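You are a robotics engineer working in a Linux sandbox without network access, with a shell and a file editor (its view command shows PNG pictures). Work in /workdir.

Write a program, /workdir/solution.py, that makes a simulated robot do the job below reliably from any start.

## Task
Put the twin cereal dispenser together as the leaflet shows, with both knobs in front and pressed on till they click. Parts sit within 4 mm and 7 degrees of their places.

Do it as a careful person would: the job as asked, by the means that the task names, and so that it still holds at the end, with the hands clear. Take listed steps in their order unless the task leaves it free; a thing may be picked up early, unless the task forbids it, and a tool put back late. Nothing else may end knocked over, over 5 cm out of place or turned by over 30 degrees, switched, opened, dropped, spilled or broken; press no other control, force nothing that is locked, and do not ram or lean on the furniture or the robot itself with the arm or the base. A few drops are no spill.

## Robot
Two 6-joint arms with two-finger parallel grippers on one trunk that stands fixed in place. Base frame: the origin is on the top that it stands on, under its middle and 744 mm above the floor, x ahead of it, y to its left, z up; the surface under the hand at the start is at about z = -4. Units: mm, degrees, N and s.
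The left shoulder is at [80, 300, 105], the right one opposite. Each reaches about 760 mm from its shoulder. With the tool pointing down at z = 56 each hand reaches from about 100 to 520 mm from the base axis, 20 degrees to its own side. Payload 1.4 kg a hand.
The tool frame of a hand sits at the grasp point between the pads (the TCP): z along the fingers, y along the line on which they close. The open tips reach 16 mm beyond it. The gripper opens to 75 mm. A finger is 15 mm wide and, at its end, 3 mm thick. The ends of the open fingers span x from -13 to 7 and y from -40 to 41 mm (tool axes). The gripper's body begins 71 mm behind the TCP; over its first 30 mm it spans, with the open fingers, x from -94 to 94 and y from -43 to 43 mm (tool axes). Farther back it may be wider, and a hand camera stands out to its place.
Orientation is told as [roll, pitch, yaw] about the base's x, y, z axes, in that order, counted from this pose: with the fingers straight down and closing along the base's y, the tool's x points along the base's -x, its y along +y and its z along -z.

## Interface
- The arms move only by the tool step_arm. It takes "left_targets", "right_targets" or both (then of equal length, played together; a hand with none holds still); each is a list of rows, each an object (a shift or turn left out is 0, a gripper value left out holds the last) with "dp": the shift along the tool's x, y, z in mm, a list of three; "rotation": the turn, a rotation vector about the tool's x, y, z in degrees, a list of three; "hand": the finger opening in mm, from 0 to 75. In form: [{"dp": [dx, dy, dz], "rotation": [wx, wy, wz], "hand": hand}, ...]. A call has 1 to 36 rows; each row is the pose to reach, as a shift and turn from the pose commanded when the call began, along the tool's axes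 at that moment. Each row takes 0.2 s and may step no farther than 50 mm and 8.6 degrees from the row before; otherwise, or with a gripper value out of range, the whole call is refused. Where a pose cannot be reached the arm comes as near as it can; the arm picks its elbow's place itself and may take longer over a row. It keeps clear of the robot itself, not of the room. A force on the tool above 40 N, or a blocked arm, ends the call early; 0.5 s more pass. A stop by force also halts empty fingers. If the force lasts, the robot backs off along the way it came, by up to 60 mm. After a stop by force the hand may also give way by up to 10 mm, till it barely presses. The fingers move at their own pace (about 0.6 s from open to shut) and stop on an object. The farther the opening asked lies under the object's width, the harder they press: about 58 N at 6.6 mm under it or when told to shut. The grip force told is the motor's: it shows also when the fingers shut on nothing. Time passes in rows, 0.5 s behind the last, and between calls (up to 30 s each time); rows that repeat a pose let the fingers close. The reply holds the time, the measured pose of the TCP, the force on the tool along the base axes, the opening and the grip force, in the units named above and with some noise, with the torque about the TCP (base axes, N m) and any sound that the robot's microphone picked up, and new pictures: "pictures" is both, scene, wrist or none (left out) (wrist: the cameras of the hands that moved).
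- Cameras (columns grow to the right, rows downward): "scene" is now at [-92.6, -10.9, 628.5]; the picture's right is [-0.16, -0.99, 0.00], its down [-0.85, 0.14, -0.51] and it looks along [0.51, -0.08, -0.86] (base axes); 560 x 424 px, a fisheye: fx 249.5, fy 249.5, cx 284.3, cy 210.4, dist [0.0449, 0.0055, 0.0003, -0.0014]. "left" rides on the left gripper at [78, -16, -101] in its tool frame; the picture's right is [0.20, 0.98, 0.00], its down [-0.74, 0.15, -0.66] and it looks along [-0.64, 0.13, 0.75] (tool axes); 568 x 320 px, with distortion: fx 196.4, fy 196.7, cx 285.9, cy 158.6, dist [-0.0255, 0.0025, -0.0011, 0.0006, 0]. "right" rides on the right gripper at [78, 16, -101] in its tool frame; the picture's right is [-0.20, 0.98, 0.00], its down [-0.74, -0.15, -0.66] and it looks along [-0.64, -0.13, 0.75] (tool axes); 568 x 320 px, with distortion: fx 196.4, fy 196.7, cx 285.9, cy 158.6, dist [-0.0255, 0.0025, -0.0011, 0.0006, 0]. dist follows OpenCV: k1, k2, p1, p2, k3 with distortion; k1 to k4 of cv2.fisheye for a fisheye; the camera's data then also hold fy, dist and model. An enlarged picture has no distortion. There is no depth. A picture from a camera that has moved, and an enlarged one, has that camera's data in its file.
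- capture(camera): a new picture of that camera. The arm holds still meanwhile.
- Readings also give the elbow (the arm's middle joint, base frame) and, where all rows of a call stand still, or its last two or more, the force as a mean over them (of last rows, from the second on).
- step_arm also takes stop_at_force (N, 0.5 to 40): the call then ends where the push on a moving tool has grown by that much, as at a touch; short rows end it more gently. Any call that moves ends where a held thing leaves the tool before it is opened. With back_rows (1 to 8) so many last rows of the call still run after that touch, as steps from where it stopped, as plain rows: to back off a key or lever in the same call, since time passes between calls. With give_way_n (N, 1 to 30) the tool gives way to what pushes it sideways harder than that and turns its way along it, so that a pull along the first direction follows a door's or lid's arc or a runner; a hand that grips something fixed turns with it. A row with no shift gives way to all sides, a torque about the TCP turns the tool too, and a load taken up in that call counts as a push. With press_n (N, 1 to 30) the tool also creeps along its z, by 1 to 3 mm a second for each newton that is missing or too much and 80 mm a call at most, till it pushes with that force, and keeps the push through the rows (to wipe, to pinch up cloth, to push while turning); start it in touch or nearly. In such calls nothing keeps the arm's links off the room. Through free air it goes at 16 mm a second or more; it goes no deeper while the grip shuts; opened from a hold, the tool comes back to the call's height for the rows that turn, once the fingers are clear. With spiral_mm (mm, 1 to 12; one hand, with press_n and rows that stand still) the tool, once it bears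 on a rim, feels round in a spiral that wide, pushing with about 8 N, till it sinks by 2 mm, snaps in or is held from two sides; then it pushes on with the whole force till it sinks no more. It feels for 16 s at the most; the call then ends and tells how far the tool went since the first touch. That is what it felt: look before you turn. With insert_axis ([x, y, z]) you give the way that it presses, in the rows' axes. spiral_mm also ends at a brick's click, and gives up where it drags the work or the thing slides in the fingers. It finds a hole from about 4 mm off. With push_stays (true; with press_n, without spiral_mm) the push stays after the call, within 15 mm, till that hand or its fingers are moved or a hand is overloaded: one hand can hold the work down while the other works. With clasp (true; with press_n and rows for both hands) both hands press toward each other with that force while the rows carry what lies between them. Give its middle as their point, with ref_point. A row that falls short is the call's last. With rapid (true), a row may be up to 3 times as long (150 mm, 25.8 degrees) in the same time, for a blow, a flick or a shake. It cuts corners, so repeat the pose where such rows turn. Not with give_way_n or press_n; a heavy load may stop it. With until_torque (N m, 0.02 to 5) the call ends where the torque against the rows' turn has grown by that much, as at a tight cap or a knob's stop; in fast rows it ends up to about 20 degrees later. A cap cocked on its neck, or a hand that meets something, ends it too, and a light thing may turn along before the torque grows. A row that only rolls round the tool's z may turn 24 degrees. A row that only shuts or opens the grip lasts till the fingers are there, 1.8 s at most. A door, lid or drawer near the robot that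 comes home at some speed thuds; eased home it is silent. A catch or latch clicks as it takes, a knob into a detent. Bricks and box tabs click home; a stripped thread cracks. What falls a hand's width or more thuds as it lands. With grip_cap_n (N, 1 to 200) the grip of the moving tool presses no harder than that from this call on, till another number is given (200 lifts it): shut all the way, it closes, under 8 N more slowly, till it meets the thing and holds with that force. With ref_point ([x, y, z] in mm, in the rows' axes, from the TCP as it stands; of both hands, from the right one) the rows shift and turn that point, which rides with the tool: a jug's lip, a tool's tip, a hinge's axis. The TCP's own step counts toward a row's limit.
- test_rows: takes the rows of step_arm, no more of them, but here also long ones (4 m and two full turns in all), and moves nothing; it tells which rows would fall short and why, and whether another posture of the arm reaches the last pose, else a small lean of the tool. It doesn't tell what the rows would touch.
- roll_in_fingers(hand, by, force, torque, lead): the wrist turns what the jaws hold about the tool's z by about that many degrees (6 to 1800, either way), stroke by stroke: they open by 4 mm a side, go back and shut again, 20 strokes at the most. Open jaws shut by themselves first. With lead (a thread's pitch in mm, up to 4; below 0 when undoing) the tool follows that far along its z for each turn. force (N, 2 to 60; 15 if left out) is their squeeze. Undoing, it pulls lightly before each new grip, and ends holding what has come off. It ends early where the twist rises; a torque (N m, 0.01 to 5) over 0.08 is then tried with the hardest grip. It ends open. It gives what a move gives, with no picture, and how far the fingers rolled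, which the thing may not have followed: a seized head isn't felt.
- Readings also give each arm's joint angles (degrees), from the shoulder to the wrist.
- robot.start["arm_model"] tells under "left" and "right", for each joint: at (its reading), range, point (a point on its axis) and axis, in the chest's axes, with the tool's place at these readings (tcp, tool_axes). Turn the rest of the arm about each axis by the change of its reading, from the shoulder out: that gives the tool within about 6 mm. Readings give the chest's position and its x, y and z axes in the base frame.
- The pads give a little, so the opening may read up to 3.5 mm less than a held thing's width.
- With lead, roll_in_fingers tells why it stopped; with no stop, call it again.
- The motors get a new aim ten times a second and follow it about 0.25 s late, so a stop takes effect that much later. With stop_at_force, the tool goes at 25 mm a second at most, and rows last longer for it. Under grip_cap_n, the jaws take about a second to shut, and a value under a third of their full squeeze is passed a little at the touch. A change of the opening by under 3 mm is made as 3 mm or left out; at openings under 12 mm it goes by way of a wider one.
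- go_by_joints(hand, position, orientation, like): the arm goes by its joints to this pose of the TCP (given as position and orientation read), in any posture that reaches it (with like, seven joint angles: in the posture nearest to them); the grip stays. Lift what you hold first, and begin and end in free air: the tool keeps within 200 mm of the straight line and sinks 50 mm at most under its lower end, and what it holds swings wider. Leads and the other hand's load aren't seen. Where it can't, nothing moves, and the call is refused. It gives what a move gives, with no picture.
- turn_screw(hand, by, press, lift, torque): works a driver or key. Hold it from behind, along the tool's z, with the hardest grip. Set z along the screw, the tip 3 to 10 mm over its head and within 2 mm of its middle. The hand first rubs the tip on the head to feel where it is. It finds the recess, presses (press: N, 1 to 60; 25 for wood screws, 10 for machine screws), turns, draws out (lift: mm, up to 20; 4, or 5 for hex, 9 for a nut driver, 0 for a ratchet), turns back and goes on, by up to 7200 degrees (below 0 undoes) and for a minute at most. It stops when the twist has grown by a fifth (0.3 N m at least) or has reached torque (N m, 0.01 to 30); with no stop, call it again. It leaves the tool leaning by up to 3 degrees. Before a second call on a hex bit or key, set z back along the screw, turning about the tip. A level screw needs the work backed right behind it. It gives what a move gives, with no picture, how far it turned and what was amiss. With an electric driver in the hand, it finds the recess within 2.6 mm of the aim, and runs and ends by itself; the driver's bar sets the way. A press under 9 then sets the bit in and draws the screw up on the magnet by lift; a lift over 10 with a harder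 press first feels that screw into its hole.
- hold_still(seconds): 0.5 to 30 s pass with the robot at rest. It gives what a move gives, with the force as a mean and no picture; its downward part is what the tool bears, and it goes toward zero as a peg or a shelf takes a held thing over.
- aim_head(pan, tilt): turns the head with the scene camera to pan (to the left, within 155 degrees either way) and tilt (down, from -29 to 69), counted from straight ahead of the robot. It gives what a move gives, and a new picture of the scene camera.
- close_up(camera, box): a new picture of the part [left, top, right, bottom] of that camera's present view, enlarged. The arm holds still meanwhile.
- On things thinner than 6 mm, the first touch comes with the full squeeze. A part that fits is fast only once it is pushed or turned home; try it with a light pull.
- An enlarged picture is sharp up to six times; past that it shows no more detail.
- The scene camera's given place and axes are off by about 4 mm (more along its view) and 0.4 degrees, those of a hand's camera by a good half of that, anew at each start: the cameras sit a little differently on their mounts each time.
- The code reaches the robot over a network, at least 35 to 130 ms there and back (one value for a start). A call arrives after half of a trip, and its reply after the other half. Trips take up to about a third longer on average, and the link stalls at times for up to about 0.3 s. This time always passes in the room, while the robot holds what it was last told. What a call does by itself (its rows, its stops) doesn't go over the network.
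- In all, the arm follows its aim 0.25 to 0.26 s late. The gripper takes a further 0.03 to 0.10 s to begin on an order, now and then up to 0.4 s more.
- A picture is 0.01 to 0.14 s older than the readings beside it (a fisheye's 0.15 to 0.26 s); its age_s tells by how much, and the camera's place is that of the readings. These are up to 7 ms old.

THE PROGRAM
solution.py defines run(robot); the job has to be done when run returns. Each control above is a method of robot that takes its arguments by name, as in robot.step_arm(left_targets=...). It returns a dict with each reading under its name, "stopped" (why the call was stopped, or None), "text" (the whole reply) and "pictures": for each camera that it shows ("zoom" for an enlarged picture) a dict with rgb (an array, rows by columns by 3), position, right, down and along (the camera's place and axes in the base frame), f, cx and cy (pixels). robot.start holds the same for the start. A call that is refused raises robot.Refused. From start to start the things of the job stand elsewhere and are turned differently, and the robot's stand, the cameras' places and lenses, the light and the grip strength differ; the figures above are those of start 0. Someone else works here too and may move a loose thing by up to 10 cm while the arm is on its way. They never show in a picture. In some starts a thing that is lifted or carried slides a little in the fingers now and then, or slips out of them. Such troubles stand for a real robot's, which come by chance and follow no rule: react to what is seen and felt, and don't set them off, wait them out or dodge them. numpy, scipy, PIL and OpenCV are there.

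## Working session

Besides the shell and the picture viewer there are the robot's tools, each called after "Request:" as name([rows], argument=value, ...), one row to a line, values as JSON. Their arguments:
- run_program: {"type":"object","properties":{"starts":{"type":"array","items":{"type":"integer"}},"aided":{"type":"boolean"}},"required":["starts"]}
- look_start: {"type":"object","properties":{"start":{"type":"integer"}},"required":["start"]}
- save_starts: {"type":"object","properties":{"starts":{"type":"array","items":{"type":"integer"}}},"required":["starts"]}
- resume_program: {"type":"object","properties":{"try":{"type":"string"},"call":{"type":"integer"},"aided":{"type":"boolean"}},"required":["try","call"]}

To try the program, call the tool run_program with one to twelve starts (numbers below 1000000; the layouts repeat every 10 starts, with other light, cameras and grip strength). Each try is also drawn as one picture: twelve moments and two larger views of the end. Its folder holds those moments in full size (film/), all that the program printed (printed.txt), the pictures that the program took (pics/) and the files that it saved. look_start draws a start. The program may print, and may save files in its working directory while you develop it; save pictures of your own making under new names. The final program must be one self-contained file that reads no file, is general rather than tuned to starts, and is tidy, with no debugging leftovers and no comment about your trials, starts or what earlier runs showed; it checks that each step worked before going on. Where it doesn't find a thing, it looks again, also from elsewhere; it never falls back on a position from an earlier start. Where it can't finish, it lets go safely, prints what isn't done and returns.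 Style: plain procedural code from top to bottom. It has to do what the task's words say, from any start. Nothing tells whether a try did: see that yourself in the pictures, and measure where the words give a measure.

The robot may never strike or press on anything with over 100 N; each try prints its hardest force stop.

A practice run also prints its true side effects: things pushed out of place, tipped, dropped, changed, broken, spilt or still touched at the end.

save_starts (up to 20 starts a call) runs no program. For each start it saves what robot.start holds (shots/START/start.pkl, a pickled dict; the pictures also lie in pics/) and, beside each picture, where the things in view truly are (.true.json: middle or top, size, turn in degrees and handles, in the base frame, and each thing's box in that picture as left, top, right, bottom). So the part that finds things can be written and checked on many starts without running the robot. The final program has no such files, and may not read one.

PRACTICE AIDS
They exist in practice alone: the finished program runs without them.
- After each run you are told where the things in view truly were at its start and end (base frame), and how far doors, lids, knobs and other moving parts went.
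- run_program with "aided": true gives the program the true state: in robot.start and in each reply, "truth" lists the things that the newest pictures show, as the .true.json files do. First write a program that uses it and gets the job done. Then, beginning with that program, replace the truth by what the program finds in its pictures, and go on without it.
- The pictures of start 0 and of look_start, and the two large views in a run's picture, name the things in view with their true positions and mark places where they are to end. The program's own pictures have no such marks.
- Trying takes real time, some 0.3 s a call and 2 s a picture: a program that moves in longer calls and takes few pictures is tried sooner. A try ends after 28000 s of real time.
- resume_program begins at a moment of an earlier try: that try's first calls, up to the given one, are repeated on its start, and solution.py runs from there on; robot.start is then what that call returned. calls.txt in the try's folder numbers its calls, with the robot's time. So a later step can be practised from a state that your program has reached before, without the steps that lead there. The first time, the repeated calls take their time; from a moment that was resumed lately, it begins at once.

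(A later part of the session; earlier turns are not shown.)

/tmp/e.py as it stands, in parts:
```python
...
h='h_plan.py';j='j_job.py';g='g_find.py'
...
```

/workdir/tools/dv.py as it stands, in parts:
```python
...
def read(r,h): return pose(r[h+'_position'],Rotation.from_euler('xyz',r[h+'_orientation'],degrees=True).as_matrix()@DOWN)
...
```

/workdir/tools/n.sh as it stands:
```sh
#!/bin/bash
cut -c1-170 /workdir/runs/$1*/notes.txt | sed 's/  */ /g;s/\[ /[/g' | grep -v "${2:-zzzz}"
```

```bash
cd /workdir && python3 - <<'E'
import ast,re,collections
s=open('solution.py').read()
t=ast.parse(s)
names=collections.Counter(n.id for n in ast.walk(t) if isinstance(n,ast.Name) and isinstance(n.ctx,ast.Load))
top=[]
for n in t.body:
    if isinstance(n,(ast.FunctionDef,ast.ClassDef)): top.append(n.name)
    elif isinstance(n,ast.Assign):
        for x in n.targets:
            for y in ast.walk(x):
                if isinstance(y,ast.Name): top.append(y.id)
    elif isinstance(n,(ast.Import,ast.ImportFrom)):
        for a in n.names: top.append(a.asname or a.name)
print('unused',[n for n in top if names[n]==0])
print('dups',[n for n,c in collections.Counter(top).items() if c>1])
import builtins
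for f in t.body:
    if isinstance(f,ast.FunctionDef):
        st={n.id for n in ast.walk(f) if isinstance(n,ast.Name) and isinstance(n.ctx,ast.Store)}
        args={a.arg for g in ast.walk(f) if isinstance(g,(ast.FunctionDef,ast.Lambda)) for a in g.args.args+g.args.kwonlyargs+([g.args.vararg] if g.args.vararg else [])+([g.args.kwarg] if g.args.kwarg else [])}
        inner={g.name for g in ast.walk(f) if isinstance(g,ast.FunctionDef)}|{h.name for h in ast.walk(f) if isinstance(h,ast.ExceptHandler)}
        ld={n.id for n in ast.walk(f) if isinstance(n,ast.Name) and isinstance(n.ctx,ast.Load)}
        un=(st|args)-ld-{'_'}
        miss=ld-st-args-inner-set(top)-set(dir(builtins))
        if un or miss: print(f.name,'unused',un,'missing',miss)
E
tools/n.sh 037_start601 'truth\|fit\|look' | head -120
```

```text
unused []
dups []
4 6s table 2.80 -58 -524 718
47 67s measure stand True 0.62 d [0. 0. 0. 0. 0. 0.] l[-7. 0.4 -4. 0.1 -2.9 2. ]
47 67s measure stand True 0.62 d [0. 0. 0. 0. 0. 0.] l[0. 0. 0. 0. -0. -0.]
50 76s measure stand True 0.57 d [0. 0. 0. 0. 0. 0.] l[0.5 2.1 -1.5 -0.6 -0.1 0.4]
50 76s measure stand True 0.57 d [0. 0. 0. 0. 0. 0.] l[0. 0. 0. -0. -0. 0.]
54 89s measure stand True 0.49 d [0. 0. 0. 0. 0. 0.] r[-8.8 -5.6 3.3 1.4 0.3 -2.6]
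54 89s measure stand True 0.50 d [0. 0. 0. 0. 0. 0.] r[0. 0. -0. 0. -0. 0.]
57 98s measure stand True 0.62 d [0. 0. 0. 0. 0. 0.] r[2.4 0.2 0.7 -0.5 0.1 -0.5]
57 98s measure stand True 0.62 d [0. 0. 0. 0. 0. 0.] r[0. -0. -0. -0. -0. -0.]
58 107s CHECKPOINT chute
192 107s plan chute left 8.15 7.50 [180. 208.] [197. 96. 0.]
195 124s measure chute True 0.59 d [0.3 -0.2 0. 0. 0. 0.3] l[-2.1 0.5 0.8 0. -0.7 -0.3]
196 127s glide 1 [-0.21 -0.88 -0.36] sag [0.11 -0.4 -0.12 -0.06 0.09 0.05]
197 127s measure chute True 0.60 d [-0.2 -0.2 0. 0. 0. 0. ] l[0.8 -0.1 0.3 -0. 0. -0. ]
198 130s glide 1 [0.35 -0.23 -0.39] sag [0.02 -0.39 -0.18 0.11 -0.01 -0.02]
199 130s measure chute True 0.63 d [-0.3 -0.1 0. 0. 0. -0.1] l[0.5 0.1 -0.2 -0. -0.1 0. ]
200 131s gap 0 57.30
202 133s measure chute True 0.59 d [-0.5 0.6 0.1 0.5 0.2 0.1] l[-0.1 -0.5 -0. 0.1 -0. 0.1]
204 139s measure chute True 0.51 d [0.1 -0.3 -0.4 -0.1 -0.1 -0.1] l[1. 1. 1.6 0.1 0.5 -0.1]
206 144s glide 2 [-0.72 0.64 -0.3 ] sag [-0.1 -0.24 -0.29 0.21 -0.12 0.08]
209 148s gap 70.00 70.30
210 150s CHECKPOINT chute
223 157s plan chute left 13.21 25.00 [196. 95.] [368. 171. 95.]
226 165s measure chute True 0.56 d [0.2 0.4 0. 0. 0. -0.1] l[0.1 0.1 -1. 0. 0.2 -0.1]
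227 167s glide 1 [-1.46 0.26 -0.49] sag [0.05 -0.37 -0.05 -0.18 0.03 0.13]
228 167s measure chute True 0.59 d [0.2 -0.4 0. 0. 0. 0.1] l[0. -0.3 0.5 0. -0. 0. ]
229 170s glide 1 [0.06 -0.13 -0.95] sag [-0.06 -0.48 -0.17 0.02 -0.18 -0.07]
230 170s measure chute True 0.55 d [0.1 -0. 0. 0. 0. -0. ] l[-0.5 0.1 -0. 0. -0.1 0. ]
231 172s gap 0 57.20
233 174s measure chute True 0.53 d [0.3 -0.1 0.5 -0.2 -0.4 -0.1] l[0.5 -0.3 0.6 -0.1 0.1 0.1]
236 190s watching True [48. -28. 148. -2. -16. -9.]
239 190s measure chute True 0.51 d [-0.7 -0.1 0.1 -0. 0.4 0.3] l[-0. -2.2 -3. 0.4 -0. 0.3] r[1.7 -2.4 -0.6 0.1 0.2 -0.2]
240 193s glide 1 [-0.26 1.04 0.69] sag [-0.13 0.18 -0.51 0.15 -0.27 -0.04]
243 193s measure chute True 0.54 d [0.1 -0. 0. -0. -0.1 -0.1] l[-0.1 0.4 0.1 -0.1 0. -0.1] r[0.1 -0.3 0.1 0. -0. -0.1]
243 193s line_up chute [0.17 1.26 7.69 -0.27 -0.24 0.43]
244 196s glide 1 [-0.03 -0.43 -0.4 ] sag [0.1 0.03 -0.42 0.06 0.05 -0.01]
247 196s measure chute True 0.52 d [-0. 0.1 -0.2 -0. 0.1 -0.1] l[-0.1 -0.2 0.1 0. -0. 0. ] r[-0.1 -0.1 0.1 -0. -0. -0. ]
247 196s line_up chute [0.18 -0.27 -0.62 0.31 0.06 -0.21]
247 196s CHECKPOINT lined
248 200s down chute [-0.34 -0.19 1.14 -0.13 -0.55 -0.2 ] [0.6 -0.3 3.7]
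251 200s measure chute True 0.56 d [0. -0.2 -0. 0.1 -0.2 -0.3] l[-0.4 0.4 0.2 0. 0.1 0.1] r[0.1 -0.2 -0. -0. -0. -0. ]
251 200s short 1.10
253 203s gap 70.00 70.20
257 206s measure stand True 0.68 d [0.1 0.1 0. 0. 0. 0. ] l[0.2 0.4 -0.2 -0.1 -0.2 -0.2] r[0. -0.1 0.1 -0. -0. -0. ]
257 206s seated chute [-0.07 0.31 0.64 0.07 -0.06 -0.22] 0.62 0.56
257 206s CHECKPOINT chute
271 221s plan chute left 12.37 25.00 [236. -45.] [376. 42. 95.]
275 233s measure chute True 0.58 d [-0. 0.4 0. 0. 0. 0.1] l[1. 1.6 2.4 -0.4 0.2 0.1]
277 239s glide 2 [0.41 -0.24 -0.1 ] sag [0.08 -0.09 -0.24 0.15 0.11 0.23]
278 239s measure chute True 0.59 d [-0.4 0.3 0. 0. 0. 0.1] l[2.1 -0.6 -1. 0.2 0. 0.1]
279 242s glide 1 [-0.18 0.17 0.16] sag [0.16 -0.04 -0.29 0.13 0.26 0.28]
280 242s measure chute True 0.59 d [0.1 -0.2 0. 0. 0. -0.1] l[-0.4 -0.4 0.5 -0. -0. 0. ]
281 244s gap 0 57.20
283 246s measure chute True 0.55 d [-0.3 0.1 0.4 -0. 0. -0.1] l[-0.1 -0.1 1. -0.1 -0.1 0. ]
285 258s watching True [17. -18. 132. 23. -47. -39.]
288 258s measure chute True 0.53 d [-0.1 -0.1 -0. 0. 0.3 0. ] l[-0.5 -0.1 -3.3 0.3 -0.2 -0. ] r[-3.7 0.5 -1.4 0.3 -0.4 0.6]
289 262s glide 1 [-0.27 -0.45 -1.78] sag [0.08 -0.13 -0.41 0. -0.01 0.01]
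292 262s measure chute True 0.56 d [0.2 0.2 -0.2 0.2 -0.1 0.1] l[0.1 0.2 0.4 -0.1 0. 0. ] r[-0.2 -0.1 0.2 -0. 0. -0. ]
292 262s line_up chute [-0.02 0.3 4.63 0.57 -0.06 0.07]
295 269s glide 3 [-0.07 -0.33 0.57] sag [0.07 -0.21 -0.26 -0.11 0.09 0.13]
298 269s measure chute True 0.55 d [-0. 0. 0. 0.1 0. -0. ] l[0. -0.2 0. 0.1 0. -0. ] r[-0. -0. 0.1 -0. 0. 0. ]
298 269s line_up chute [-0.16 -0.5 0.57 0.12 0.07 0.15]
298 269s CHECKPOINT lined
299 273s down chute [-0.47 -0.21 0.82 -0.33 -0.25 0.15] [0.5 -1.1 2.5]
302 273s measure chute True 0.51 d [-0.6 -0.3 -1.5 -0.2 1.4 -0.1] l[-0.6 0.3 -0. -0. -0.1 0. ] r[-0.2 -0.2 0.1 -0. 0. 0. ]
302 273s short 0.41
304 277s gap 70.00 70.20
308 279s measure stand True 0.65 d [-0. -0. 0. 0. 0. 0.] l[-0.7 0.8 0.3 -0.1 0. -0.3] r[0. -0.1 0.1 -0. -0. -0. ]
308 279s seated chute [0. 0.19 0.2 0.29 0.23 0.06] 0.57 0.51
308 279s CHECKPOINT wheel
324 296s plan wheel left 8.95 20.00 [265. 328.] [368. 171. 140.]
327 302s measure wheel True 0.58 d [0.3 -1. 0. 0. 0. -0. ] l[-0.7 0.6 -0.1 0.2 -0.1 0.1]
328 305s glide 1 [0.37 0.67 -0.27] sag [-0.21 -0.46 -0.1 -0.15 -0.17 -0.21]
329 305s measure wheel True 0.67 d [-0.2 -0. 0. 0. 0. -0.2] l[0.6 0.5 -0.2 0. 0. -0.2]
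330 308s glide 1 [-0.34 -0.37 -0.39] sag [-0.06 -0.41 -0.21 -0.11 -0.09 -0.22]
331 308s measure wheel True 0.68 d [-0.2 0.5 0. 0. 0. 0.1] l[0.5 0.6 -0.1 0.1 -0.1 0. ]
332 310s gap 0 24.40
334 312s measure wheel True 0.76 d [-0.8 0.3 0.5 0.2 0.6 0.1] l[0.1 0.2 -0.5 0.2 0.1 0.1]
338 330s watching True [50. -29. 135. 14. -13. -7.]
341 330s measure wheel True 0.65 d [0.4 -0. -0.2 0.1 -0.2 -0. ] l[-0.4 -1.8 -0.9 -0.3 -0.4 -0.1] r[2.1 2. 1.2 -0.5 0.3 -0.1]
343 335s glide 2 [-0.52 0.17 -0.19] sag [0.01 -0.13 -0.06 -0.29 -0.05 0.22]
346 335s measure wheel True 0.63 d [-0.3 -0.1 0.1 -0.1 0.1 -0. ] l[0.8 -1.6 0.2 0.1 0. 0.3] r[0.1 0. -0.2 0. -0. -0. ]
346 335s line_up wheel [-1.62 -1.24 6.44 0. 0.14 -0.34]
349 343s glide 3 [0.67 -0.11 0.33] sag [0.03 -0.18 0.04 -0.31 0.02 0.18]
352 343s measure wheel True 0.61 d [0. 0. -0. -0. 0.1 -0. ] l[0. -0.2 -0.2 0. 0. -0.1] r[0.1 0. -0.1 -0. 0. 0. ]
352 343s line_up wheel [0.5 0.01 0.48 0. 0.22 0.03]
352 343s CHECKPOINT lined
353 350s down wheel [-0.31 0.19 0.28 -0.63 -0.23 -0.3 ] [2. -1.9 4.3]
356 350s measure wheel True 0.53 d [0.2 0.2 -0. 0.3 -0. -0. ] l[-0.6 0.5 0.4 0. 0.1 0. ] r[-0.1 -0. 0. 0. -0. -0. ]
356 350s short 0.21
358 353s gap 37 37.40
362 355s measure stand True 0.69 d [0.1 -0. 0. 0. 0. 0. ] l[-0.2 1.3 0.3 0. -0. -0.3] r[0. -0.1 0. -0. 0. -0. ]
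362 355s seated wheel [0.41 0.61 -0.06 -0.21 0.46 -0.16] 0.65 0.59
362 355s CHECKPOINT wheel
374 371s plan wheel left 11.53 32.50 [287. -183.] [376. 42. 140.]
378 382s measure wheel True 0.66 d [0.9 0.9 0. 0. 0. -0.3] l[-1.8 1.5 3.3 -0.3 0. 0.4]
379 385s glide 1 [-0.13 -0.04 -2.11] sag [-0.05 -0.05 -0.02 -0.14 -0.16 0.03]
380 385s measure wheel True 0.73 d [-0.4 0.1 0. 0. 0. 0.1] l[1.9 -2.2 -0.9 0.2 0. 0.1]
382 391s glide 2 [-0.87 -0.78 0.44] sag [0.01 -0.13 0.41 -0.49 0.03 0.14]
383 391s measure wheel True 0.70 d [-0.1 0.1 0. 0. 0. -0.1] l[-0.7 0.3 0.1 0. -0. 0. ]
384 392s gap 0 24.50
386 395s measure wheel True 0.77 d [-0.1 0.4 0.3 0.7 0.4 0.3] l[0.3 -0.2 0.2 -0. -0. 0.1]
388 406s watching True [22. -0. 96. 56. -42. -50.]
391 406s measure wheel True 0.63 d [-0.5 -0.3 0.4 -0.1 -0.1 -0.2] l[0.8 -1. -2.1 0.1 0. -0.3] r[-1.3 -1.2 -2.3 0.6 0.1 0.2]
392 410s glide 1 [0.45 0.2 -0.32] sag [-0.02 0.08 -0.41 -0.02 -0.04 -0.01]
395 410s measure wheel True 0.63 d [0. 0. -0.1 0.2 0. -0. ] l[-0.3 0.1 0.4 -0.1 0. 0. ] r[-0.1 -0. -0. -0. 0. 0.1]
395 410s line_up wheel [1.1 0.75 6.39 0. -0.32 0.43]
398 417s glide 3 [-0.33 -0.12 -0.75] sag [0.01 0.11 -0.71 0.2 -0.03 0.07]
401 417s measure wheel True 0.63 d [-0.2 0. 0.2 0.1 -0. -0.1] l[-0.1 0.1 0.1 0. 0. 0.1] r[0. 0.1 -0.1 0. 0. 0. ]
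401 417s line_up wheel [-0.4 -0.16 -0.63 -0. -0.4 -0.41]
401 417s CHECKPOINT lined
402 424s down wheel [0.32 0.04 0.3 -0.01 -0.41 -0.31] [0.2 -0.3 3.9]
405 424s measure wheel True 0.53 d [0.2 0.2 0.1 0.5 -0.2 0.1] l[-0.4 0.7 0.3 0.1 -0.1 -0. ] r[-0. -0.1 -0. 0. 0. 0. ]
405 424s short 0.48
407 428s gap 37 37.40
411 430s measure stand True 0.67 d [-0.1 -0. 0. 0. 0. 0. ] l[-0.3 0.7 0.8 -0.2 0.1 -0.2] r[-0.1 0. 0. -0. 0.1 0. ]
411 430s seated wheel [0.54 -0.41 0.27 10.49 0.2 0.33] 0.61 0.55
411 430s CHECKPOINT knob
431 446s plan knob left 10.01 37.50 [136. 448.] [322. 169. 141.]
435 460s measure knob True 0.41 d [-1.8 -0.8 0. 0. 0. -0.1] l[1. 0.3 1.1 0. -0.3 -0.4]
```

```bash
cd /workdir && tools/n.sh 037_start601 'measure\|glide\|line_up\|CHECK\|gap\|watching\|short\|down' | sed -n '10,70p'; cat runs/037_start601/printed.txt | head -30; echo; cat runs/037_start259/printed.txt | head
```

```text
19 25s best_fit chute 0.14 [238. 302. 0.] 158 [0. 0. 1.]
19 25s best_fit chute 0.11 [382. 449. 0.] 131 [0. 0. 1.]
19 25s best_fit chute 0.13 [346. 507. 0.] 173 [0. 0. 1.]
20 25s best_fit chute 0.59 [174. 207. 0.] 165 [0. 0. 1.]
21 25s best_fit chute 0.58 [230. -47. 0.] 11 [0. 0. 1.]
22 25s best_fit wheel 0.65 [258. 327. 20.] -16 [0. 0. 1.]
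23 25s best_fit wheel 0.62 [281. -186. 20.] -26 [0. 0. 1.]
24 25s best_fit hopper 0.53 [456. -118. 0.] 7 [0. 0. 1.]
25 25s best_fit hopper 0.54 [401. 328. 0.] 2 [0. 0. 1.]
26 25s best_fit lid 0.57 [381. 527. 0.] 85 [0. 0. 1.]
27 25s best_fit lid 0.45 [521. -271. 0.] 33 [0. 0. 1.]
28 25s best_fit lid 0.27 [611. 252. 0.] 3 [0. 0. 1.]
29 25s best_fit lid 0.10 [437. 674. 0.] 2 [0. 0. 1.]
30 25s best_fit lid 0.11 [518. -234. 0.] 65 [0. 0. 1.]
31 25s best_fit lid 0.12 [492. -288. 0.] 42 [0. 0. 1.]
32 25s best_fit lid 0.07 [275. -473. 0.] 75 [0. 0. 1.]
33 25s best_fit lid 0.07 [305. -469. 0.] 3 [0. 0. 1.]
34 25s best_fit knob 0.49 [398. -328. 17.] 1 [0. 0. 1.]
35 25s best_fit knob 0.41 [128. 449. 17.] 2 [0. 0. 1.]
36 25s best_fit knob 0.20 [214. 185. 17.] 89 [0. 0. 1.]
37 25s best_fit knob 0.19 [380. -40. 17.] 93 [0. 0. 1.]
38 25s best_fit knob 0.27 [301. -156. 17.] -116 [0. 0. 1.]
39 25s best_fit knob 0.17 [622. 189. 17.] 126 [0. 0. 1.]
40 25s best_fit knob 0.22 [80. 197. 17.] 90 [0. 0. 1.]
41 25s best_fit knob 0.20 [399. -39. 17.] 89 [0. 0. 1.]
41 25s camfit [0.66 0.61 0.59 0.64 0.66 0.6 0.64 0.62 0.51 0.49 0.67] [0. 0. 6.19 0.35 -0.02 0.05]
41 25s camfit [0.66 0.61 0.6 0.64 0.66 0.61 0.65 0.61 0.46 0.49 0.58] [0. 0. 0.57 0.06 -0. 0.01]
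41 25s camfit [0.66 0.61 0.6 0.64 0.66 0.61 0.65 0.61 0.46 0.49 0.58] [0. 0. 0.1 0.01 -0. 0. ]
41 25s camfit [0.66 0.61 0.6 0.64 0.66 0.61 0.65 0.61 0.46 0.5 0.57] [0. 0. 0. 0. -0. 0.]
46 67s camfit [0.84 0.78] [1.89 -1.56 -1.51 0.02 0. -0.06]
49 76s camfit [0.86 0.82] [0.03 -0.02 0.11 0.01 0. -0.05]
53 89s camfit [0.78 0.81] [3.21 0.54 2.26 0.01 0.13 0.08]
56 98s camfit [0.77 0.83] [-0.13 0.01 -0.01 0. 0.07 0.05]
59 107s best_fit chute 0.63 [180. 208. 0.] 165 [0. 0. 1.]
60 107s best_fit chute 0.62 [236. -45. 0.] 11 [0. 0. 1.]
61 107s best_fit wheel 0.62 [265. 328. 20.] -16 [0. 0. 1.]
62 107s best_fit wheel 0.60 [287. -183. 20.] -26 [0. 0. 1.]
63 107s best_fit hopper 0.73 [407. 329. 0.] 2 [0. 0. 1.]
64 107s best_fit hopper 0.71 [461. -116. 0.] 6 [0. 0. 1.]
65 107s best_fit lid 0.55 [389. 528. 0.] 85 [0. 0. 1.]
66 107s best_fit lid 0.43 [528. -268. 0.] 33 [0. 0. 1.]
67 107s best_fit knob 0.53 [404. -325. 17.] 0 [0. 0. 1.]
68 107s best_fit knob 0.47 [136. 448. 17.] 2 [0. 0. 1.]
69 107s best_fit stand 0.57 [380. 107. 0.] 4 [0. 0. 1.]
192 107s plan chute left 8.15 7.50 [180. 208.] [197. 96. 0.]
212 157s best_fit chute 0.59 [196. 95. 0.] -83 [0. 0. 1.]
213 157s best_fit chute 0.62 [236. -45. 0.] 11 [0. 0. 1.]
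214 157s best_fit wheel 0.62 [265. 328. 20.] -16 [0. 0. 1.]
215 157s best_fit wheel 0.60 [287. -183. 20.] -26 [0. 0. 1.]
216 157s best_fit hopper 0.73 [407. 329. 0.] 2 [0. 0. 1.]
217 157s best_fit hopper 0.70 [461. -116. 0.] 6 [0. 0. 1.]
218 157s best_fit lid 0.55 [389. 528. 0.] 85 [0. 0. 1.]
219 157s best_fit lid 0.43 [528. -268. 0.] 33 [0. 0. 1.]
220 157s best_fit knob 0.53 [404. -325. 17.] 1 [0. 0. 1.]
221 157s best_fit knob 0.47 [136. 448. 17.] 2 [0. 0. 1.]
222 157s best_fit stand 0.59 [380. 107. 0.] 4 [0. 0. 1.]
223 157s plan chute left 13.21 25.00 [196. 95.] [368. 171. 95.]
257 206s seated chute [-0.07 0.31 0.64 0.07 -0.06 -0.22] 0.62 0.56
261 221s best_fit chute 0.62 [236. -45. 0.] 11 [0. 0. 1.]
262 221s best_fit wheel 0.63 [265. 328. 20.] -16 [0. 0. 1.]
263 221s best_fit wheel 0.59 [287. -183. 20.] -26 [0. 0. 1.]
Trying again: the left arm stopped: out of reach.
Trying again: a knob is not where it was.
Trying again: the left arm stopped: stopped in row 20 (left hand): the held thing left the tool; the commanded pose is now the measured one.
Trying again: something is in the way of the right arm.
Trying again: a knob lay so that no hand could take it.
Trying again: the knob is not to be seen in the hand.


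Trying again: the fingers did not get hold of the chute.
```

```bash
cd /workdir && tools/n.sh 037_start601 'best_fit\|camfit\|glide' | awk '$1>=431 && $1<=800' | cut -c1-130 | head -90
```

```text
431 446s plan knob left 10.01 37.50 [136. 448.] [322. 169. 141.]
435 460s measure knob True 0.41 d [-1.8 -0.8 0. 0. 0. -0.1] l[1. 0.3 1.1 0. -0.3 -0.4]
437 463s measure knob True 0.47 d [-0.9 2. 0. 0. 0. 0.4] l[-0. 2. -0.3 -0.3 -0.1 -0.2]
441 471s gap 55.40 55.40
442 473s SETBACK the left arm stopped: out of reach
443 475s CHECKPOINT knob
460 487s plan knob left 9.04 30.00 [136. 450.] [322. 169. 141.]
464 499s measure knob True 0.40 d [-2.1 -0.5 0. 0. 0. 0.9] l[-0. -1.5 0.9 0.2 0.1 0.2]
466 502s measure knob True 0.47 d [0. 2.1 0. 0. 0. -0.2] l[-0.2 2. -0.4 -0.4 -0.2 -0. ]
468 505s measure knob True 0.56 d [-0.9 0.1 0. 0. 0. -0.1] l[0.1 0. 0.2 0. 0. -0.1]
469 507s gap 0 36.90
471 508s measure knob True 0.57 d [-0.4 -0.3 0.7 0.1 0. -0.1] l[0.1 -1.3 0.1 0.5 0. 0.3]
474 531s watching True [38. 2. 93. 49. -38. -40.]
477 531s measure knob True 0.46 d [2.1 0.5 -1.3 -0.6 0.2 0.3] l[-1.5 -0.1 -1.3 -0.1 -0.4 0.1] r[1.8 1.2 2. -0.1 0.4 -0.1]
481 534s measure knob True 0.49 d [0.1 -0. -0. 0.6 0. 0.1] l[0.6 -1. -0.3 0.2 0. 0.2] r[0. 0. 0.1 0. 0. -0. ]
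481 534s line_up knob [-8.06 -0.17 0.9 0. 0.1 0.51]
489 545s measure knob True 0.48 d [-0. -0.2 -0.1 0.2 -0.5 -0. ] l[-0.2 0.3 -0.2 -0. -0. 0.1] r[0. 0. 0. 0. 0. -0.]
489 545s line_up knob [0.41 -0.35 0.08 0. -0.78 0.07]
489 545s CHECKPOINT lined
490 550s down knob [-0.69 -1.12 -0.35 -0.03 0.24 -0.36] [-4.1 0.2 2. ]
493 550s measure knob True 0.47 d [0.3 0.1 0.1 1.5 0.6 0.1] l[0.3 -0.2 -0.3 0.1 0. 0. ] r[-0.1 -0. -0.1 0. -0. -0. ]
493 550s short 2.84
494 553s press 6 [0.49 -0.19 0.01] [-2.9 -0.9 2. ]
495 554s press 8 [0.99 -0.6 -0.17] [-5.8 0.7 4.4]
496 555s press 10 [1.49 -0.89 -0.14] [-8.6 0.1 5.3]
497 556s press 12 [1.49 -1. -0.22] [-10.2 -1.2 7.6]
498 557s press 14 [1.89 -1.19 -0.22] [-10.1 -0.5 8.6]
499 558s press 16 [2.49 -1.18 -0.41] [-13.7 0.4 10.7]
500 560s REPLY step_arm None {'heard': 'snap'}
500 560s press 18 [3.59 -0.93 0.03] [-17.8 -0.8 13.4]
503 565s gap 50.40 50.90
507 568s measure stand True 0.65 d [-0. 0.2 0. 0. 0. -0. ] l[-0.6 0.4 1. -0.2 0. -0.2] r[-0. 0.2 -0.1 0. 0. 0. ]
507 568s seated knob [-1.03 -0. -0.19 1.16 0.31 0.45] 0.48 0.43
507 568s CHECKPOINT knob
516 582s plan knob right 12.75 45.00 [404. -325.] [330. 40. 141.]
519 589s measure knob False 0.08 d [0. 0. 0. 0. 0. 0.]
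519 589s measure knob False 0.27 d [0. 0. 0. 0. 0. 0.]
519 589s measure knob False 0.28 d [0. 0. 0. 0. 0. 0.]
520 592s gap 55.40 55.00
521 594s SETBACK a knob is not where it was
522 596s CHECKPOINT knob
640 602s plan knob right 4.25 7.50 [410. -228.] [162. -78. 17.]
644 650s measure knob True 0.53 d [0.4 -0.2 0.3 0. -0.8 -0.5] r[-0.1 -7.4 -0.4 0.9 -0.5 -0.5]
646 653s measure knob True 0.63 d [-0.4 -0.5 0.9 0. 1.2 0.7] r[1.4 0.1 -1.9 0.2 0.1 0.2]
648 656s measure knob True 0.70 d [0.1 0.1 -0.1 0. -2.2 -1.3] r[-0.1 0.8 0.5 -0. -0. 0.1]
649 657s gap 0 23.30
651 659s measure knob True 0.72 d [-0.2 -0.4 0.4 -1.3 -0.1 -0. ] r[0.4 -0.2 -0.3 0.2 0.1 -0.2]
655 676s measure knob True 0.43 d [0.2 -0.1 -0.4 -0. -0.3 -0. ] r[1.5 -2.1 3.6 0.3 -0.7 0.4]
659 683s gap 36.00 36.30
660 685s CHECKPOINT knob
670 694s plan knob left 12.75 45.00 [162. -77.] [330. 40. 141.]
674 703s measure knob True 0.54 d [-0.4 -1.4 0. 0. 0. -0.3] l[1.3 -2.4 0.8 -0.3 0.4 0.1]
676 706s measure knob True 0.54 d [-0.6 2.3 0. 0. 0. 1.2] l[-0.3 0.9 0. -0.2 -0. -0.1]
678 709s measure knob True 0.48 d [0. -0.2 0. 0. 0. 1.1] l[0.1 -0.2 -0.4 -0. 0. -0. ]
679 711s gap 0 36.90
681 713s measure knob True 0.50 d [-0.1 -0.3 -0.8 -0.1 0.5 0. ] l[0.7 0.1 0. -0.1 0. -0. ]
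682 718s REPLY step_arm stopped in row 20 (left hand): the held thing left the tool; the commanded pose is now the measured one {}
682 718s SETBACK the left arm stopped: stopped in row 20 (left hand): the held thing left the tool; the commanded pose is now the 
684 722s gap 12.00 12.00
685 723s CHECKPOINT knob
759 732s plan knob right 6.94 22.50 [193. 111.] [369. -282. 17.]
763 840s measure knob True 0.45 d [0.4 -2. 0. 0. 0. -1.8] r[2.9 0.4 4.6 -0.6 0. 0.7]
767 848s gap 55.40 55.30
768 849s SETBACK something is in the way of the right arm
769 852s CHECKPOINT knob
```

Request:
run_program(starts=[700,701,702,703,705,706,707,708,709,704])

```text
start 700: the program ran to its end; ended at 973 s after 705 calls; force stops 0; side effects: none; picture: runs/038_start700/film.png
truly, at the start (base frame, mm): dispenser stand middle [381.0, 75.0, 49.0], turned -99.0 degrees; dispenser chute middle [241.0, 307.0, 23.0], turned -138.0 degrees; paddle wheel middle [259.0, 401.0, 13.0], turned -76.0 degrees; cereal hopper middle [442.0, 312.0, 67.0], turned -94.0 degrees; hopper lid middle [459.0, 490.0, 9.0], turned -101.0 degrees; dispenser chute middle [140.0, 16.0, 23.0], turned -61.0 degrees; paddle wheel middle [222.0, -106.0, 13.0], turned -116.0 degrees; cereal hopper middle [389.0, -148.0, 67.0], turned -110.0 degrees; hopper lid middle [394.0, -343.0, 9.0], turned -85.0 degrees; dispenser knob middle [306.0, 492.0, 8.0], turned -114.0 degrees; dispenser knob middle [233.0, -220.0, 8.0], turned -130.0 degrees; oatmeal box middle [639.0, -340.0, 77.0], turned -102.0 degrees; oatmeal box middle [609.0, -487.0, 77.0], turned -102.0 degrees; cereal dispenser leaflet middle [694.0, 391.0, 125.0], turned -100.0 degrees
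truly, at the end (base frame, mm): dispenser stand middle [382.0, 75.0, 49.0], turned -99.0 degrees; dispenser chute middle [384.0, 140.0, 118.0], turned -99.0 degrees; paddle wheel middle [378.0, 140.0, 132.0], turned -99.0 degrees; cereal hopper middle [384.0, 140.0, 216.0], turned -98.0 degrees; hopper lid middle [384.0, 140.0, 301.0], turned -99.0 degrees; dispenser chute middle [365.0, 13.0, 118.0], turned -99.0 degrees; paddle wheel middle [359.0, 14.0, 132.0], turned -99.0 degrees; cereal hopper middle [365.0, 14.0, 216.0], turned -99.0 degrees; hopper lid middle [364.0, 14.0, 301.0], turned -99.0 degrees; dispenser knob middle [338.0, 146.0, 132.0], turned -99.0 degrees; dispenser knob middle [319.0, 20.0, 132.0], turned -99.0 degrees

start 701: the program ran to its end; ended at 1201 s after 1005 calls; force stops 0; side effects: none; picture: runs/038_start701/film.png
truly, at the start (base frame, mm): dispenser stand middle [370.0, 101.0, 50.0], turned -86.0 degrees; dispenser chute middle [172.0, 202.0, 24.0], turned -105.0 degrees; paddle wheel middle [248.0, 323.0, 14.0], turned -106.0 degrees; cereal hopper middle [398.0, 322.0, 68.0], turned -88.0 degrees; hopper lid middle [380.0, 520.0, 10.0], turned -95.0 degrees; dispenser chute middle [226.0, -50.0, 24.0], turned -79.0 degrees; paddle wheel middle [269.0, -184.0, 14.0], turned -116.0 degrees; cereal hopper middle [451.0, -122.0, 68.0], turned -84.0 degrees; hopper lid middle [517.0, -274.0, 10.0], turned -57.0 degrees; dispenser knob middle [128.0, 442.0, 10.0], turned -88.0 degrees; dispenser knob middle [393.0, -330.0, 10.0], turned -89.0 degrees; cereal dispenser leaflet middle [634.0, 403.0, 126.0], turned -87.0 degrees; oatmeal box middle [733.0, -233.0, 78.0], turned -88.0 degrees; oatmeal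 box middle [739.0, -383.0, 78.0], turned -88.0 degrees
truly, at the end (base frame, mm): dispenser stand middle [454.0, 78.0, 50.0], turned -88.0 degrees; dispenser chute middle [444.0, 142.0, 119.0], turned -88.0 degrees; paddle wheel middle [437.0, 142.0, 133.0], turned -88.0 degrees; cereal hopper middle [444.0, 143.0, 217.0], turned -88.0 degrees; hopper lid middle [444.0, 143.0, 302.0], turned -88.0 degrees; dispenser chute middle [449.0, 14.0, 119.0], turned -88.0 degrees; paddle wheel middle [443.0, 15.0, 133.0], turned -87.0 degrees; cereal hopper middle [449.0, 15.0, 217.0], turned -88.0 degrees; hopper lid middle [448.0, 14.0, 302.0], turned -88.0 degrees; dispenser knob middle [397.0, 141.0, 133.0], turned -88.0 degrees; dispenser knob middle [403.0, 13.0, 133.0], turned -87.0 degrees
Looking again: the stand is not where it was.
Trying again: the left arm stopped: out of reach.

start 702: the program ran to its end; ended at 1007 s after 803 calls; force stops 0; side effects: none; picture: runs/038_start702/film.png
truly, at the start (base frame, mm): dispenser stand middle [383.0, 61.0, 55.0], turned -96.0 degrees; dispenser chute middle [233.0, 219.0, 30.0], turned -79.0 degrees; paddle wheel middle [359.0, 329.0, 19.0], turned -69.0 degrees; cereal hopper middle [528.0, 256.0, 74.0], turned -116.0 degrees; hopper lid middle [548.0, 442.0, 15.0], turned -130.0 degrees; dispenser chute middle [189.0, -77.0, 30.0], turned -110.0 degrees; paddle wheel middle [154.0, -149.0, 19.0], turned -103.0 degrees; cereal hopper middle [363.0, -174.0, 74.0], turned -115.0 degrees; hopper lid middle [314.0, -322.0, 15.0], turned -101.0 degrees; dispenser knob middle [350.0, 422.0, 15.0], turned -102.0 degrees; dispenser knob middle [114.0, -204.0, 15.0], turned -94.0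 degrees; oatmeal box middle [637.0, -375.0, 84.0], turned -105.0 degrees; oatmeal box middle [598.0, -520.0, 84.0], turned -105.0 degrees; cereal dispenser leaflet middle [741.0, 307.0, 131.0], turned -102.0 degrees
truly, at the end (base frame, mm): dispenser stand middle [383.0, 61.0, 55.0], turned -96.0 degrees; dispenser chute middle [383.0, 126.0, 125.0], turned -96.0 degrees; paddle wheel middle [377.0, 126.0, 138.0], turned -97.0 degrees; cereal hopper middle [384.0, 126.0, 223.0], turned -96.0 degrees; hopper lid middle [384.0, 126.0, 307.0], turned -96.0 degrees; dispenser chute middle [369.0, -1.0, 125.0], turned -96.0 degrees; paddle wheel middle [363.0, 0.0, 138.0], turned -96.0 degrees; cereal hopper middle [370.0, -1.0, 223.0], turned -96.0 degrees; hopper lid middle [369.0, -1.0, 307.0], turned -97.0 degrees; dispenser knob middle [337.0, 131.0, 138.0], turned -97.0 degrees; dispenser knob middle [323.0, 4.0, 138.0], turned -96.0 degrees
Trying again: the left arm stopped: out of reach.

start 703: the simulator could not run this start; take another

start 705: the program ran to its end; ended at 1006 s after 803 calls; force stops 0; side effects: none; picture: runs/038_start705/film.png
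truly, at the start (base frame, mm): dispenser stand middle [399.0, 96.0, 53.0], turned -77.0 degrees; dispenser chute middle [170.0, 224.0, 28.0], turned -108.0 degrees; paddle wheel middle [203.0, 334.0, 17.0], turned -88.0 degrees; cereal hopper middle [390.0, 318.0, 72.0], turned -73.0 degrees; hopper lid middle [359.0, 466.0, 13.0], turned -59.0 degrees; dispenser chute middle [246.0, -1.0, 28.0], turned -104.0 degrees; paddle wheel middle [243.0, -167.0, 17.0], turned -64.0 degrees; cereal hopper middle [450.0, -134.0, 72.0], turned -77.0 degrees; hopper lid middle [529.0, -263.0, 13.0], turned -74.0 degrees; dispenser knob middle [182.0, 461.0, 13.0], turned -92.0 degrees; dispenser knob middle [265.0, -244.0, 13.0], turned -79.0 degrees; cereal dispenser leaflet middle [580.0, 472.0, 129.0], turned -77.0 degrees; oatmeal box middle [763.0, -218.0, 82.0], turned -81.0 degrees; oatmeal box middle [787.0, -366.0, 82.0], turned -81.0 degrees
truly, at the end (base frame, mm): dispenser stand middle [399.0, 96.0, 53.0], turned -77.0 degrees; dispenser chute middle [377.0, 157.0, 123.0], turned -77.0 degrees; paddle wheel middle [371.0, 156.0, 136.0], turned -78.0 degrees; cereal hopper middle [377.0, 157.0, 221.0], turned -77.0 degrees; hopper lid middle [378.0, 158.0, 305.0], turned -77.0 degrees; dispenser chute middle [406.0, 32.0, 123.0], turned -75.0 degrees; paddle wheel middle [400.0, 30.0, 136.0], turned -74.0 degrees; cereal hopper middle [407.0, 33.0, 221.0], turned -75.0 degrees; hopper lid middle [406.0, 33.0, 305.0], turned -75.0 degrees; dispenser knob middle [332.0, 148.0, 136.0], turned -78.0 degrees; dispenser knob middle [362.0, 19.0, 136.0], turned -74.0 degrees
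Trying again: a knob is not where it was.

start 706: the program ran to its end; ended at 3169 s after 6443 calls; force stops 0; side effects: none; picture: runs/038_start706/film.png
truly, at the start (base frame, mm): dispenser stand middle [410.0, 60.0, 56.0], turned -103.0 degrees; dispenser chute middle [289.0, 212.0, 31.0], turned -133.0 degrees; paddle wheel middle [229.0, 370.0, 20.0], turned -110.0 degrees; cereal hopper middle [465.0, 280.0, 75.0], turned -95.0 degrees; hopper lid middle [524.0, 464.0, 16.0], turned -108.0 degrees; dispenser chute middle [186.0, -85.0, 31.0], turned -55.0 degrees; paddle wheel middle [281.0, -162.0, 20.0], turned -124.0 degrees; cereal hopper middle [430.0, -169.0, 75.0], turned -110.0 degrees; hopper lid middle [339.0, -338.0, 16.0], turned -78.0 degrees; dispenser knob middle [381.0, 493.0, 16.0], turned -105.0 degrees; dispenser knob middle [173.0, -264.0, 16.0], turned -98.0 degrees; oatmeal box middle [668.0, -346.0, 85.0], turned -101.0 degrees; oatmeal box middle [639.0, -493.0, 85.0], turned -101.0 degrees; cereal dispenser leaflet middle [700.0, 330.0, 132.0], turned -103.0 degrees
truly, at the end (base frame, mm): dispenser stand middle [410.0, 60.0, 56.0], turned -103.0 degrees; dispenser chute middle [418.0, 124.0, 126.0], turned -103.0 degrees; paddle wheel middle [412.0, 125.0, 140.0], turned -104.0 degrees; cereal hopper middle [537.0, 332.0, 59.0], turned -102.0 degrees; hopper lid middle [524.0, 464.0, 16.0], turned -108.0 degrees; dispenser chute middle [388.0, 0.0, 126.0], turned -103.0 degrees; paddle wheel middle [382.0, 2.0, 140.0], turned -103.0 degrees; cereal hopper middle [388.0, 0.0, 224.0], turned -103.0 degrees; hopper lid middle [339.0, -338.0, 16.0], turned -78.0 degrees; dispenser knob middle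 [373.0, 135.0, 140.0], turned -104.0 degrees; dispenser knob middle [343.0, 11.0, 140.0], turned -103.0 degrees
Trying again: the left arm stopped: stopped in row 12 (left hand): the held thing left the tool; the commanded pose is now the measured one.
Trying again: a hopper is not where it was.
Trying again: a hopper lay so that no hand could take it.
Trying again: a hopper is not where it was.
Trying again: a hopper is not where it was.
Trying again: a hopper lay so that no hand could take it.
Trying again: a hopper lay so that no hand could take it.
Trying again: a hopper is not where it was.
Trying again: a hopper is not where it was.
Trying again: a hopper is not where it was.
Trying again: the fingers did not get hold of the hopper.
Not done: the hoppers, lids, as no loose hopper is to be found.

start 707: the program ran to its end; ended at 1107 s after 808 calls; force stops 0; side effects: none; picture: runs/038_start707/film.png
truly, at the start (base frame, mm): dispenser stand middle [382.0, 61.0, 51.0], turned -104.0 degrees; dispenser chute middle [201.0, 240.0, 26.0], turned -132.0 degrees; paddle wheel middle [318.0, 347.0, 16.0], turned -98.0 degrees; cereal hopper middle [446.0, 271.0, 70.0], turned -103.0 degrees; hopper lid middle [475.0, 455.0, 11.0], turned -111.0 degrees; dispenser chute middle [230.0, -123.0, 26.0], turned -50.0 degrees; paddle wheel middle [211.0, -215.0, 16.0], turned -84.0 degrees; cereal hopper middle [430.0, -174.0, 70.0], turned -109.0 degrees; hopper lid middle [394.0, -357.0, 11.0], turned -122.0 degrees; dispenser knob middle [368.0, 426.0, 11.0], turned -92.0 degrees; dispenser knob middle [224.0, -306.0, 11.0], turned -125.0 degrees; oatmeal box middle [666.0, -344.0, 80.0], turned -99.0 degrees; oatmeal box middle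 [643.0, -492.0, 80.0], turned -99.0 degrees
truly, at the end (base frame, mm): dispenser stand middle [330.0, 69.0, 51.0], turned -105.0 degrees; dispenser chute middle [340.0, 133.0, 121.0], turned -105.0 degrees; paddle wheel middle [334.0, 134.0, 135.0], turned -105.0 degrees; cereal hopper middle [340.0, 133.0, 219.0], turned -105.0 degrees; hopper lid middle [340.0, 134.0, 303.0], turned -105.0 degrees; dispenser chute middle [306.0, 9.0, 121.0], turned -106.0 degrees; paddle wheel middle [300.0, 11.0, 135.0], turned -106.0 degrees; cereal hopper middle [306.0, 9.0, 219.0], turned -106.0 degrees; hopper lid middle [305.0, 9.0, 303.0], turned -106.0 degrees; dispenser knob middle [295.0, 145.0, 135.0], turned -105.0 degrees; dispenser knob middle [261.0, 22.0, 135.0], turned -106.0 degrees
Looking again: the stand is not where it was.

start 708: the program ran to its end; ended at 1067 s after 957 calls; force stops 0; side effects: none; picture: runs/038_start708/film.png
truly, at the start (base frame, mm): dispenser stand middle [380.0, 36.0, 51.0], turned -100.0 degrees; dispenser chute middle [357.0, 251.0, 26.0], turned -123.0 degrees; paddle wheel middle [225.0, 333.0, 16.0], turned -94.0 degrees; cereal hopper middle [497.0, 258.0, 70.0], turned -111.0 degrees; hopper lid middle [533.0, 425.0, 11.0], turned -94.0 degrees; dispenser chute middle [323.0, -166.0, 26.0], turned -121.0 degrees; paddle wheel middle [138.0, -113.0, 16.0], turned -115.0 degrees; cereal hopper middle [463.0, -211.0, 70.0], turned -108.0 degrees; hopper lid middle [286.0, -360.0, 11.0], turned -132.0 degrees; dispenser knob middle [425.0, 466.0, 11.0], turned -68.0 degrees; dispenser knob middle [233.0, -224.0, 11.0], turned -77.0 degrees; oatmeal box middle [623.0, -393.0, 80.0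], turned -105.0 degrees; oatmeal box middle [584.0, -538.0, 80.0], turned -105.0 degrees
truly, at the end (base frame, mm): dispenser stand middle [380.0, 36.0, 51.0], turned -100.0 degrees; dispenser chute middle [384.0, 101.0, 121.0], turned -100.0 degrees; paddle wheel middle [378.0, 102.0, 135.0], turned -101.0 degrees; cereal hopper middle [385.0, 101.0, 219.0], turned -100.0 degrees; hopper lid middle [385.0, 101.0, 303.0], turned -100.0 degrees; dispenser chute middle [361.0, -25.0, 121.0], turned -100.0 degrees; paddle wheel middle [355.0, -24.0, 135.0], turned -100.0 degrees; cereal hopper middle [362.0, -25.0, 219.0], turned -100.0 degrees; hopper lid middle [363.0, -25.0, 303.0], turned -100.0 degrees; dispenser knob middle [339.0, 110.0, 135.0], turned -101.0 degrees; dispenser knob middle [316.0, -16.0, 135.0], turned -100.0 degrees
Trying again: the right arm stopped: stopped in row 3 (right hand): the held thing left the tool; the commanded pose is now the measured one.

start 709: the program ran to its end; ended at 1069 s after 755 calls; force stops 0; side effects: none; picture: runs/038_start709/film.png
truly, at the start (base frame, mm): dispenser stand middle [391.0, 188.0, 55.0], turned -86.0 degrees; dispenser chute middle [161.0, 310.0, 29.0], turned -84.0 degrees; paddle wheel middle [223.0, 415.0, 19.0], turned -69.0 degrees; cereal hopper middle [377.0, 408.0, 73.0], turned -78.0 degrees; hopper lid middle [364.0, 608.0, 15.0], turned -128.0 degrees; dispenser chute middle [127.0, 39.0, 29.0], turned -61.0 degrees; paddle wheel middle [192.0, -97.0, 19.0], turned -89.0 degrees; cereal hopper middle [387.0, -34.0, 73.0], turned -85.0 degrees; hopper lid middle [365.0, -169.0, 15.0], turned -91.0 degrees; dispenser knob middle [188.0, 527.0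, 15.0], turned -56.0 degrees; dispenser knob middle [266.0, -185.0, 15.0], turned -67.0 degrees; oatmeal box middle [694.0, -302.0, 83.0], turned -87.0 degrees; oatmeal box middle [685.0, -152.0, 83.0], turned -87.0 degrees; cereal dispenser leaflet middle [589.0, 461.0, 131.0], turned -81.0 degrees
truly, at the end (base frame, mm): dispenser stand middle [391.0, 188.0, 55.0], turned -86.0 degrees; dispenser chute middle [379.0, 252.0, 124.0], turned -86.0 degrees; paddle wheel middle [373.0, 252.0, 138.0], turned -87.0 degrees; cereal hopper middle [380.0, 253.0, 222.0], turned -86.0 degrees; hopper lid middle [380.0, 254.0, 307.0], turned -86.0 degrees; dispenser chute middle [388.0, 124.0, 124.0], turned -86.0 degrees; paddle wheel middle [382.0, 124.0, 138.0], turned -86.0 degrees; cereal hopper middle [388.0, 124.0, 222.0], turned -87.0 degrees; hopper lid middle [388.0, 124.0, 307.0], turned -87.0 degrees; dispenser knob middle [333.0, 249.0, 138.0], turned -87.0 degrees; dispenser knob middle [342.0, 122.0, 138.0], turned -86.0 degrees

start 704: the simulator could not run this start; take another
```

View /workdir/runs/038_start706/film.png

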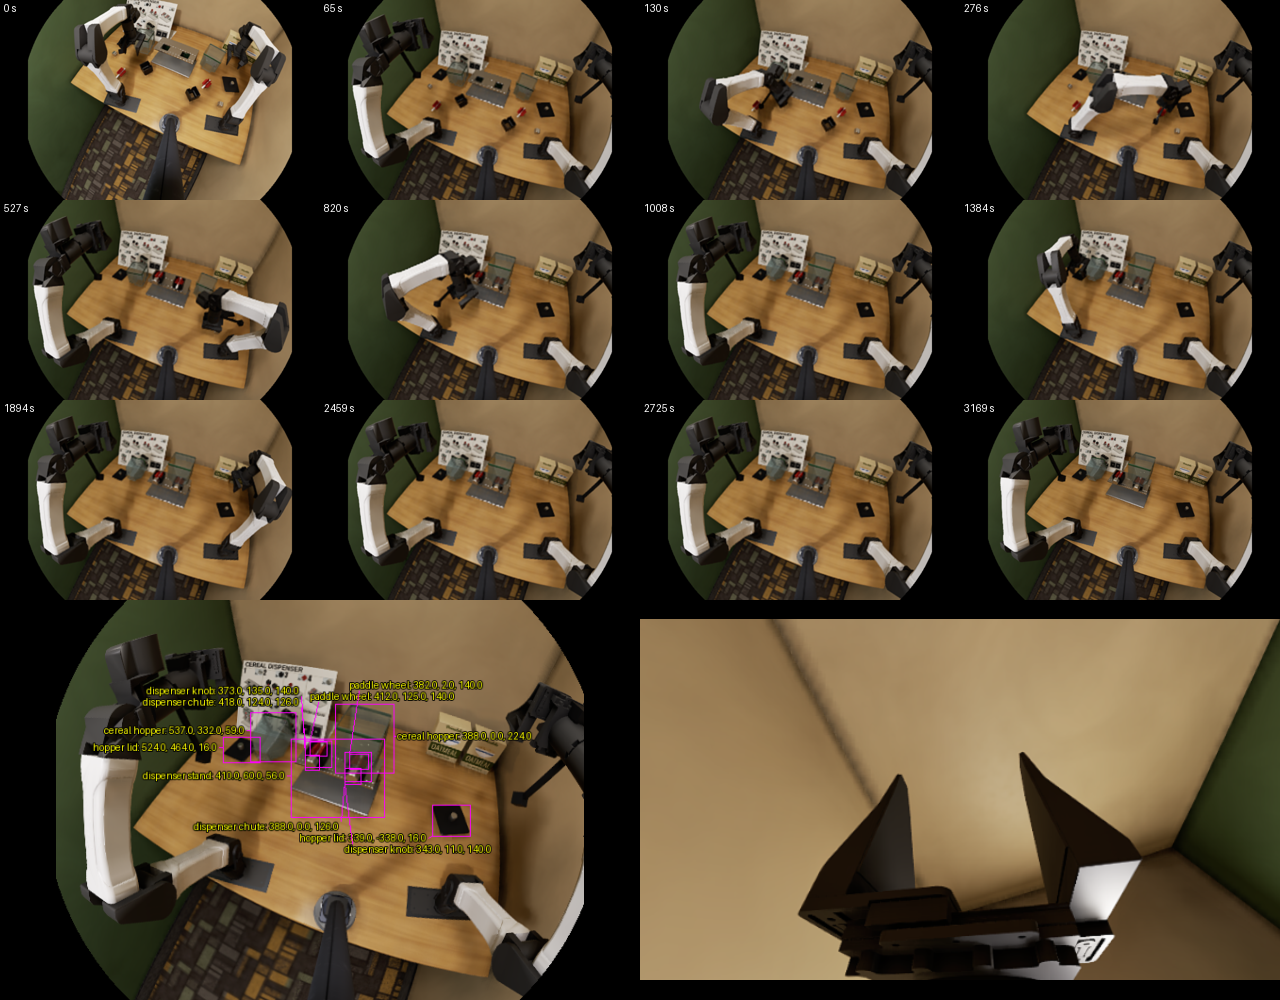

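```bash
cd /workdir; cp solution.py /tmp/solution_038.py; cp -r src /tmp/src_038; wc -l src/*; ls runs/038_start706; ls runs/038_start706/pics | wc -l; cat dev/p2.py; cat dev/p1.py; head -3 runs/038_start706/calls.txt; grep -n 'left the tool' runs/038_start706/calls.txt | cut -c1-200
```

```text
   64 src/a_geom.py
   72 src/b_shapes.py
   68 src/c_parts.py
  184 src/d_fit.py
  103 src/e_arm.py
  146 src/f_robot.py
  236 src/g_find.py
  260 src/h_plan.py
  182 src/i_move.py
  435 src/j_job.py
 1750 total
calls.txt
film
film.png
pics
printed.txt
solution.py
2238
import sys
rows=[l.split() for l in open('runs/%s/calls.txt'%sys.argv[1])]
s=''
for r in rows:
    if r and r[0].isdigit() and float(sys.argv[2])<=float(r[1])<=float(sys.argv[3]):
        c={'step_arm':'s','close_up':'z','capture':'c','test_rows':'','hold_still':'H','go_by_joints':'G'}.get(r[3],r[3])
        s+=(' %s:'%r[0] if c and c in 'zc' and s[-1:] not in 'zc' else '')+c
print(s)
exec(open('tools/dv.py').read())
run=tuple(int(x) for x in sys.argv[1].split(','))
ns=[int(x) for x in sys.argv[4:]]
ims=[]
for n in ns:
    im=Image.open(pic_of(run,n)).convert('RGB');s=float(sys.argv[3])*min(568/im.width,400/im.height)
    a=np.array(im.resize((int(im.width*s),int(im.height*s)),Image.LANCZOS));a=(255*(a/255)**.75).astype(np.uint8)
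    cv2.putText(a,str(n),(20,16),0,.5,(0,255,0));ims.append(a)
mont(ims,'v/a.png',int(sys.argv[2]),label=False)
1 2.6 s aim_head
2 2.7 s capture
3 5.8 s aim_head
```

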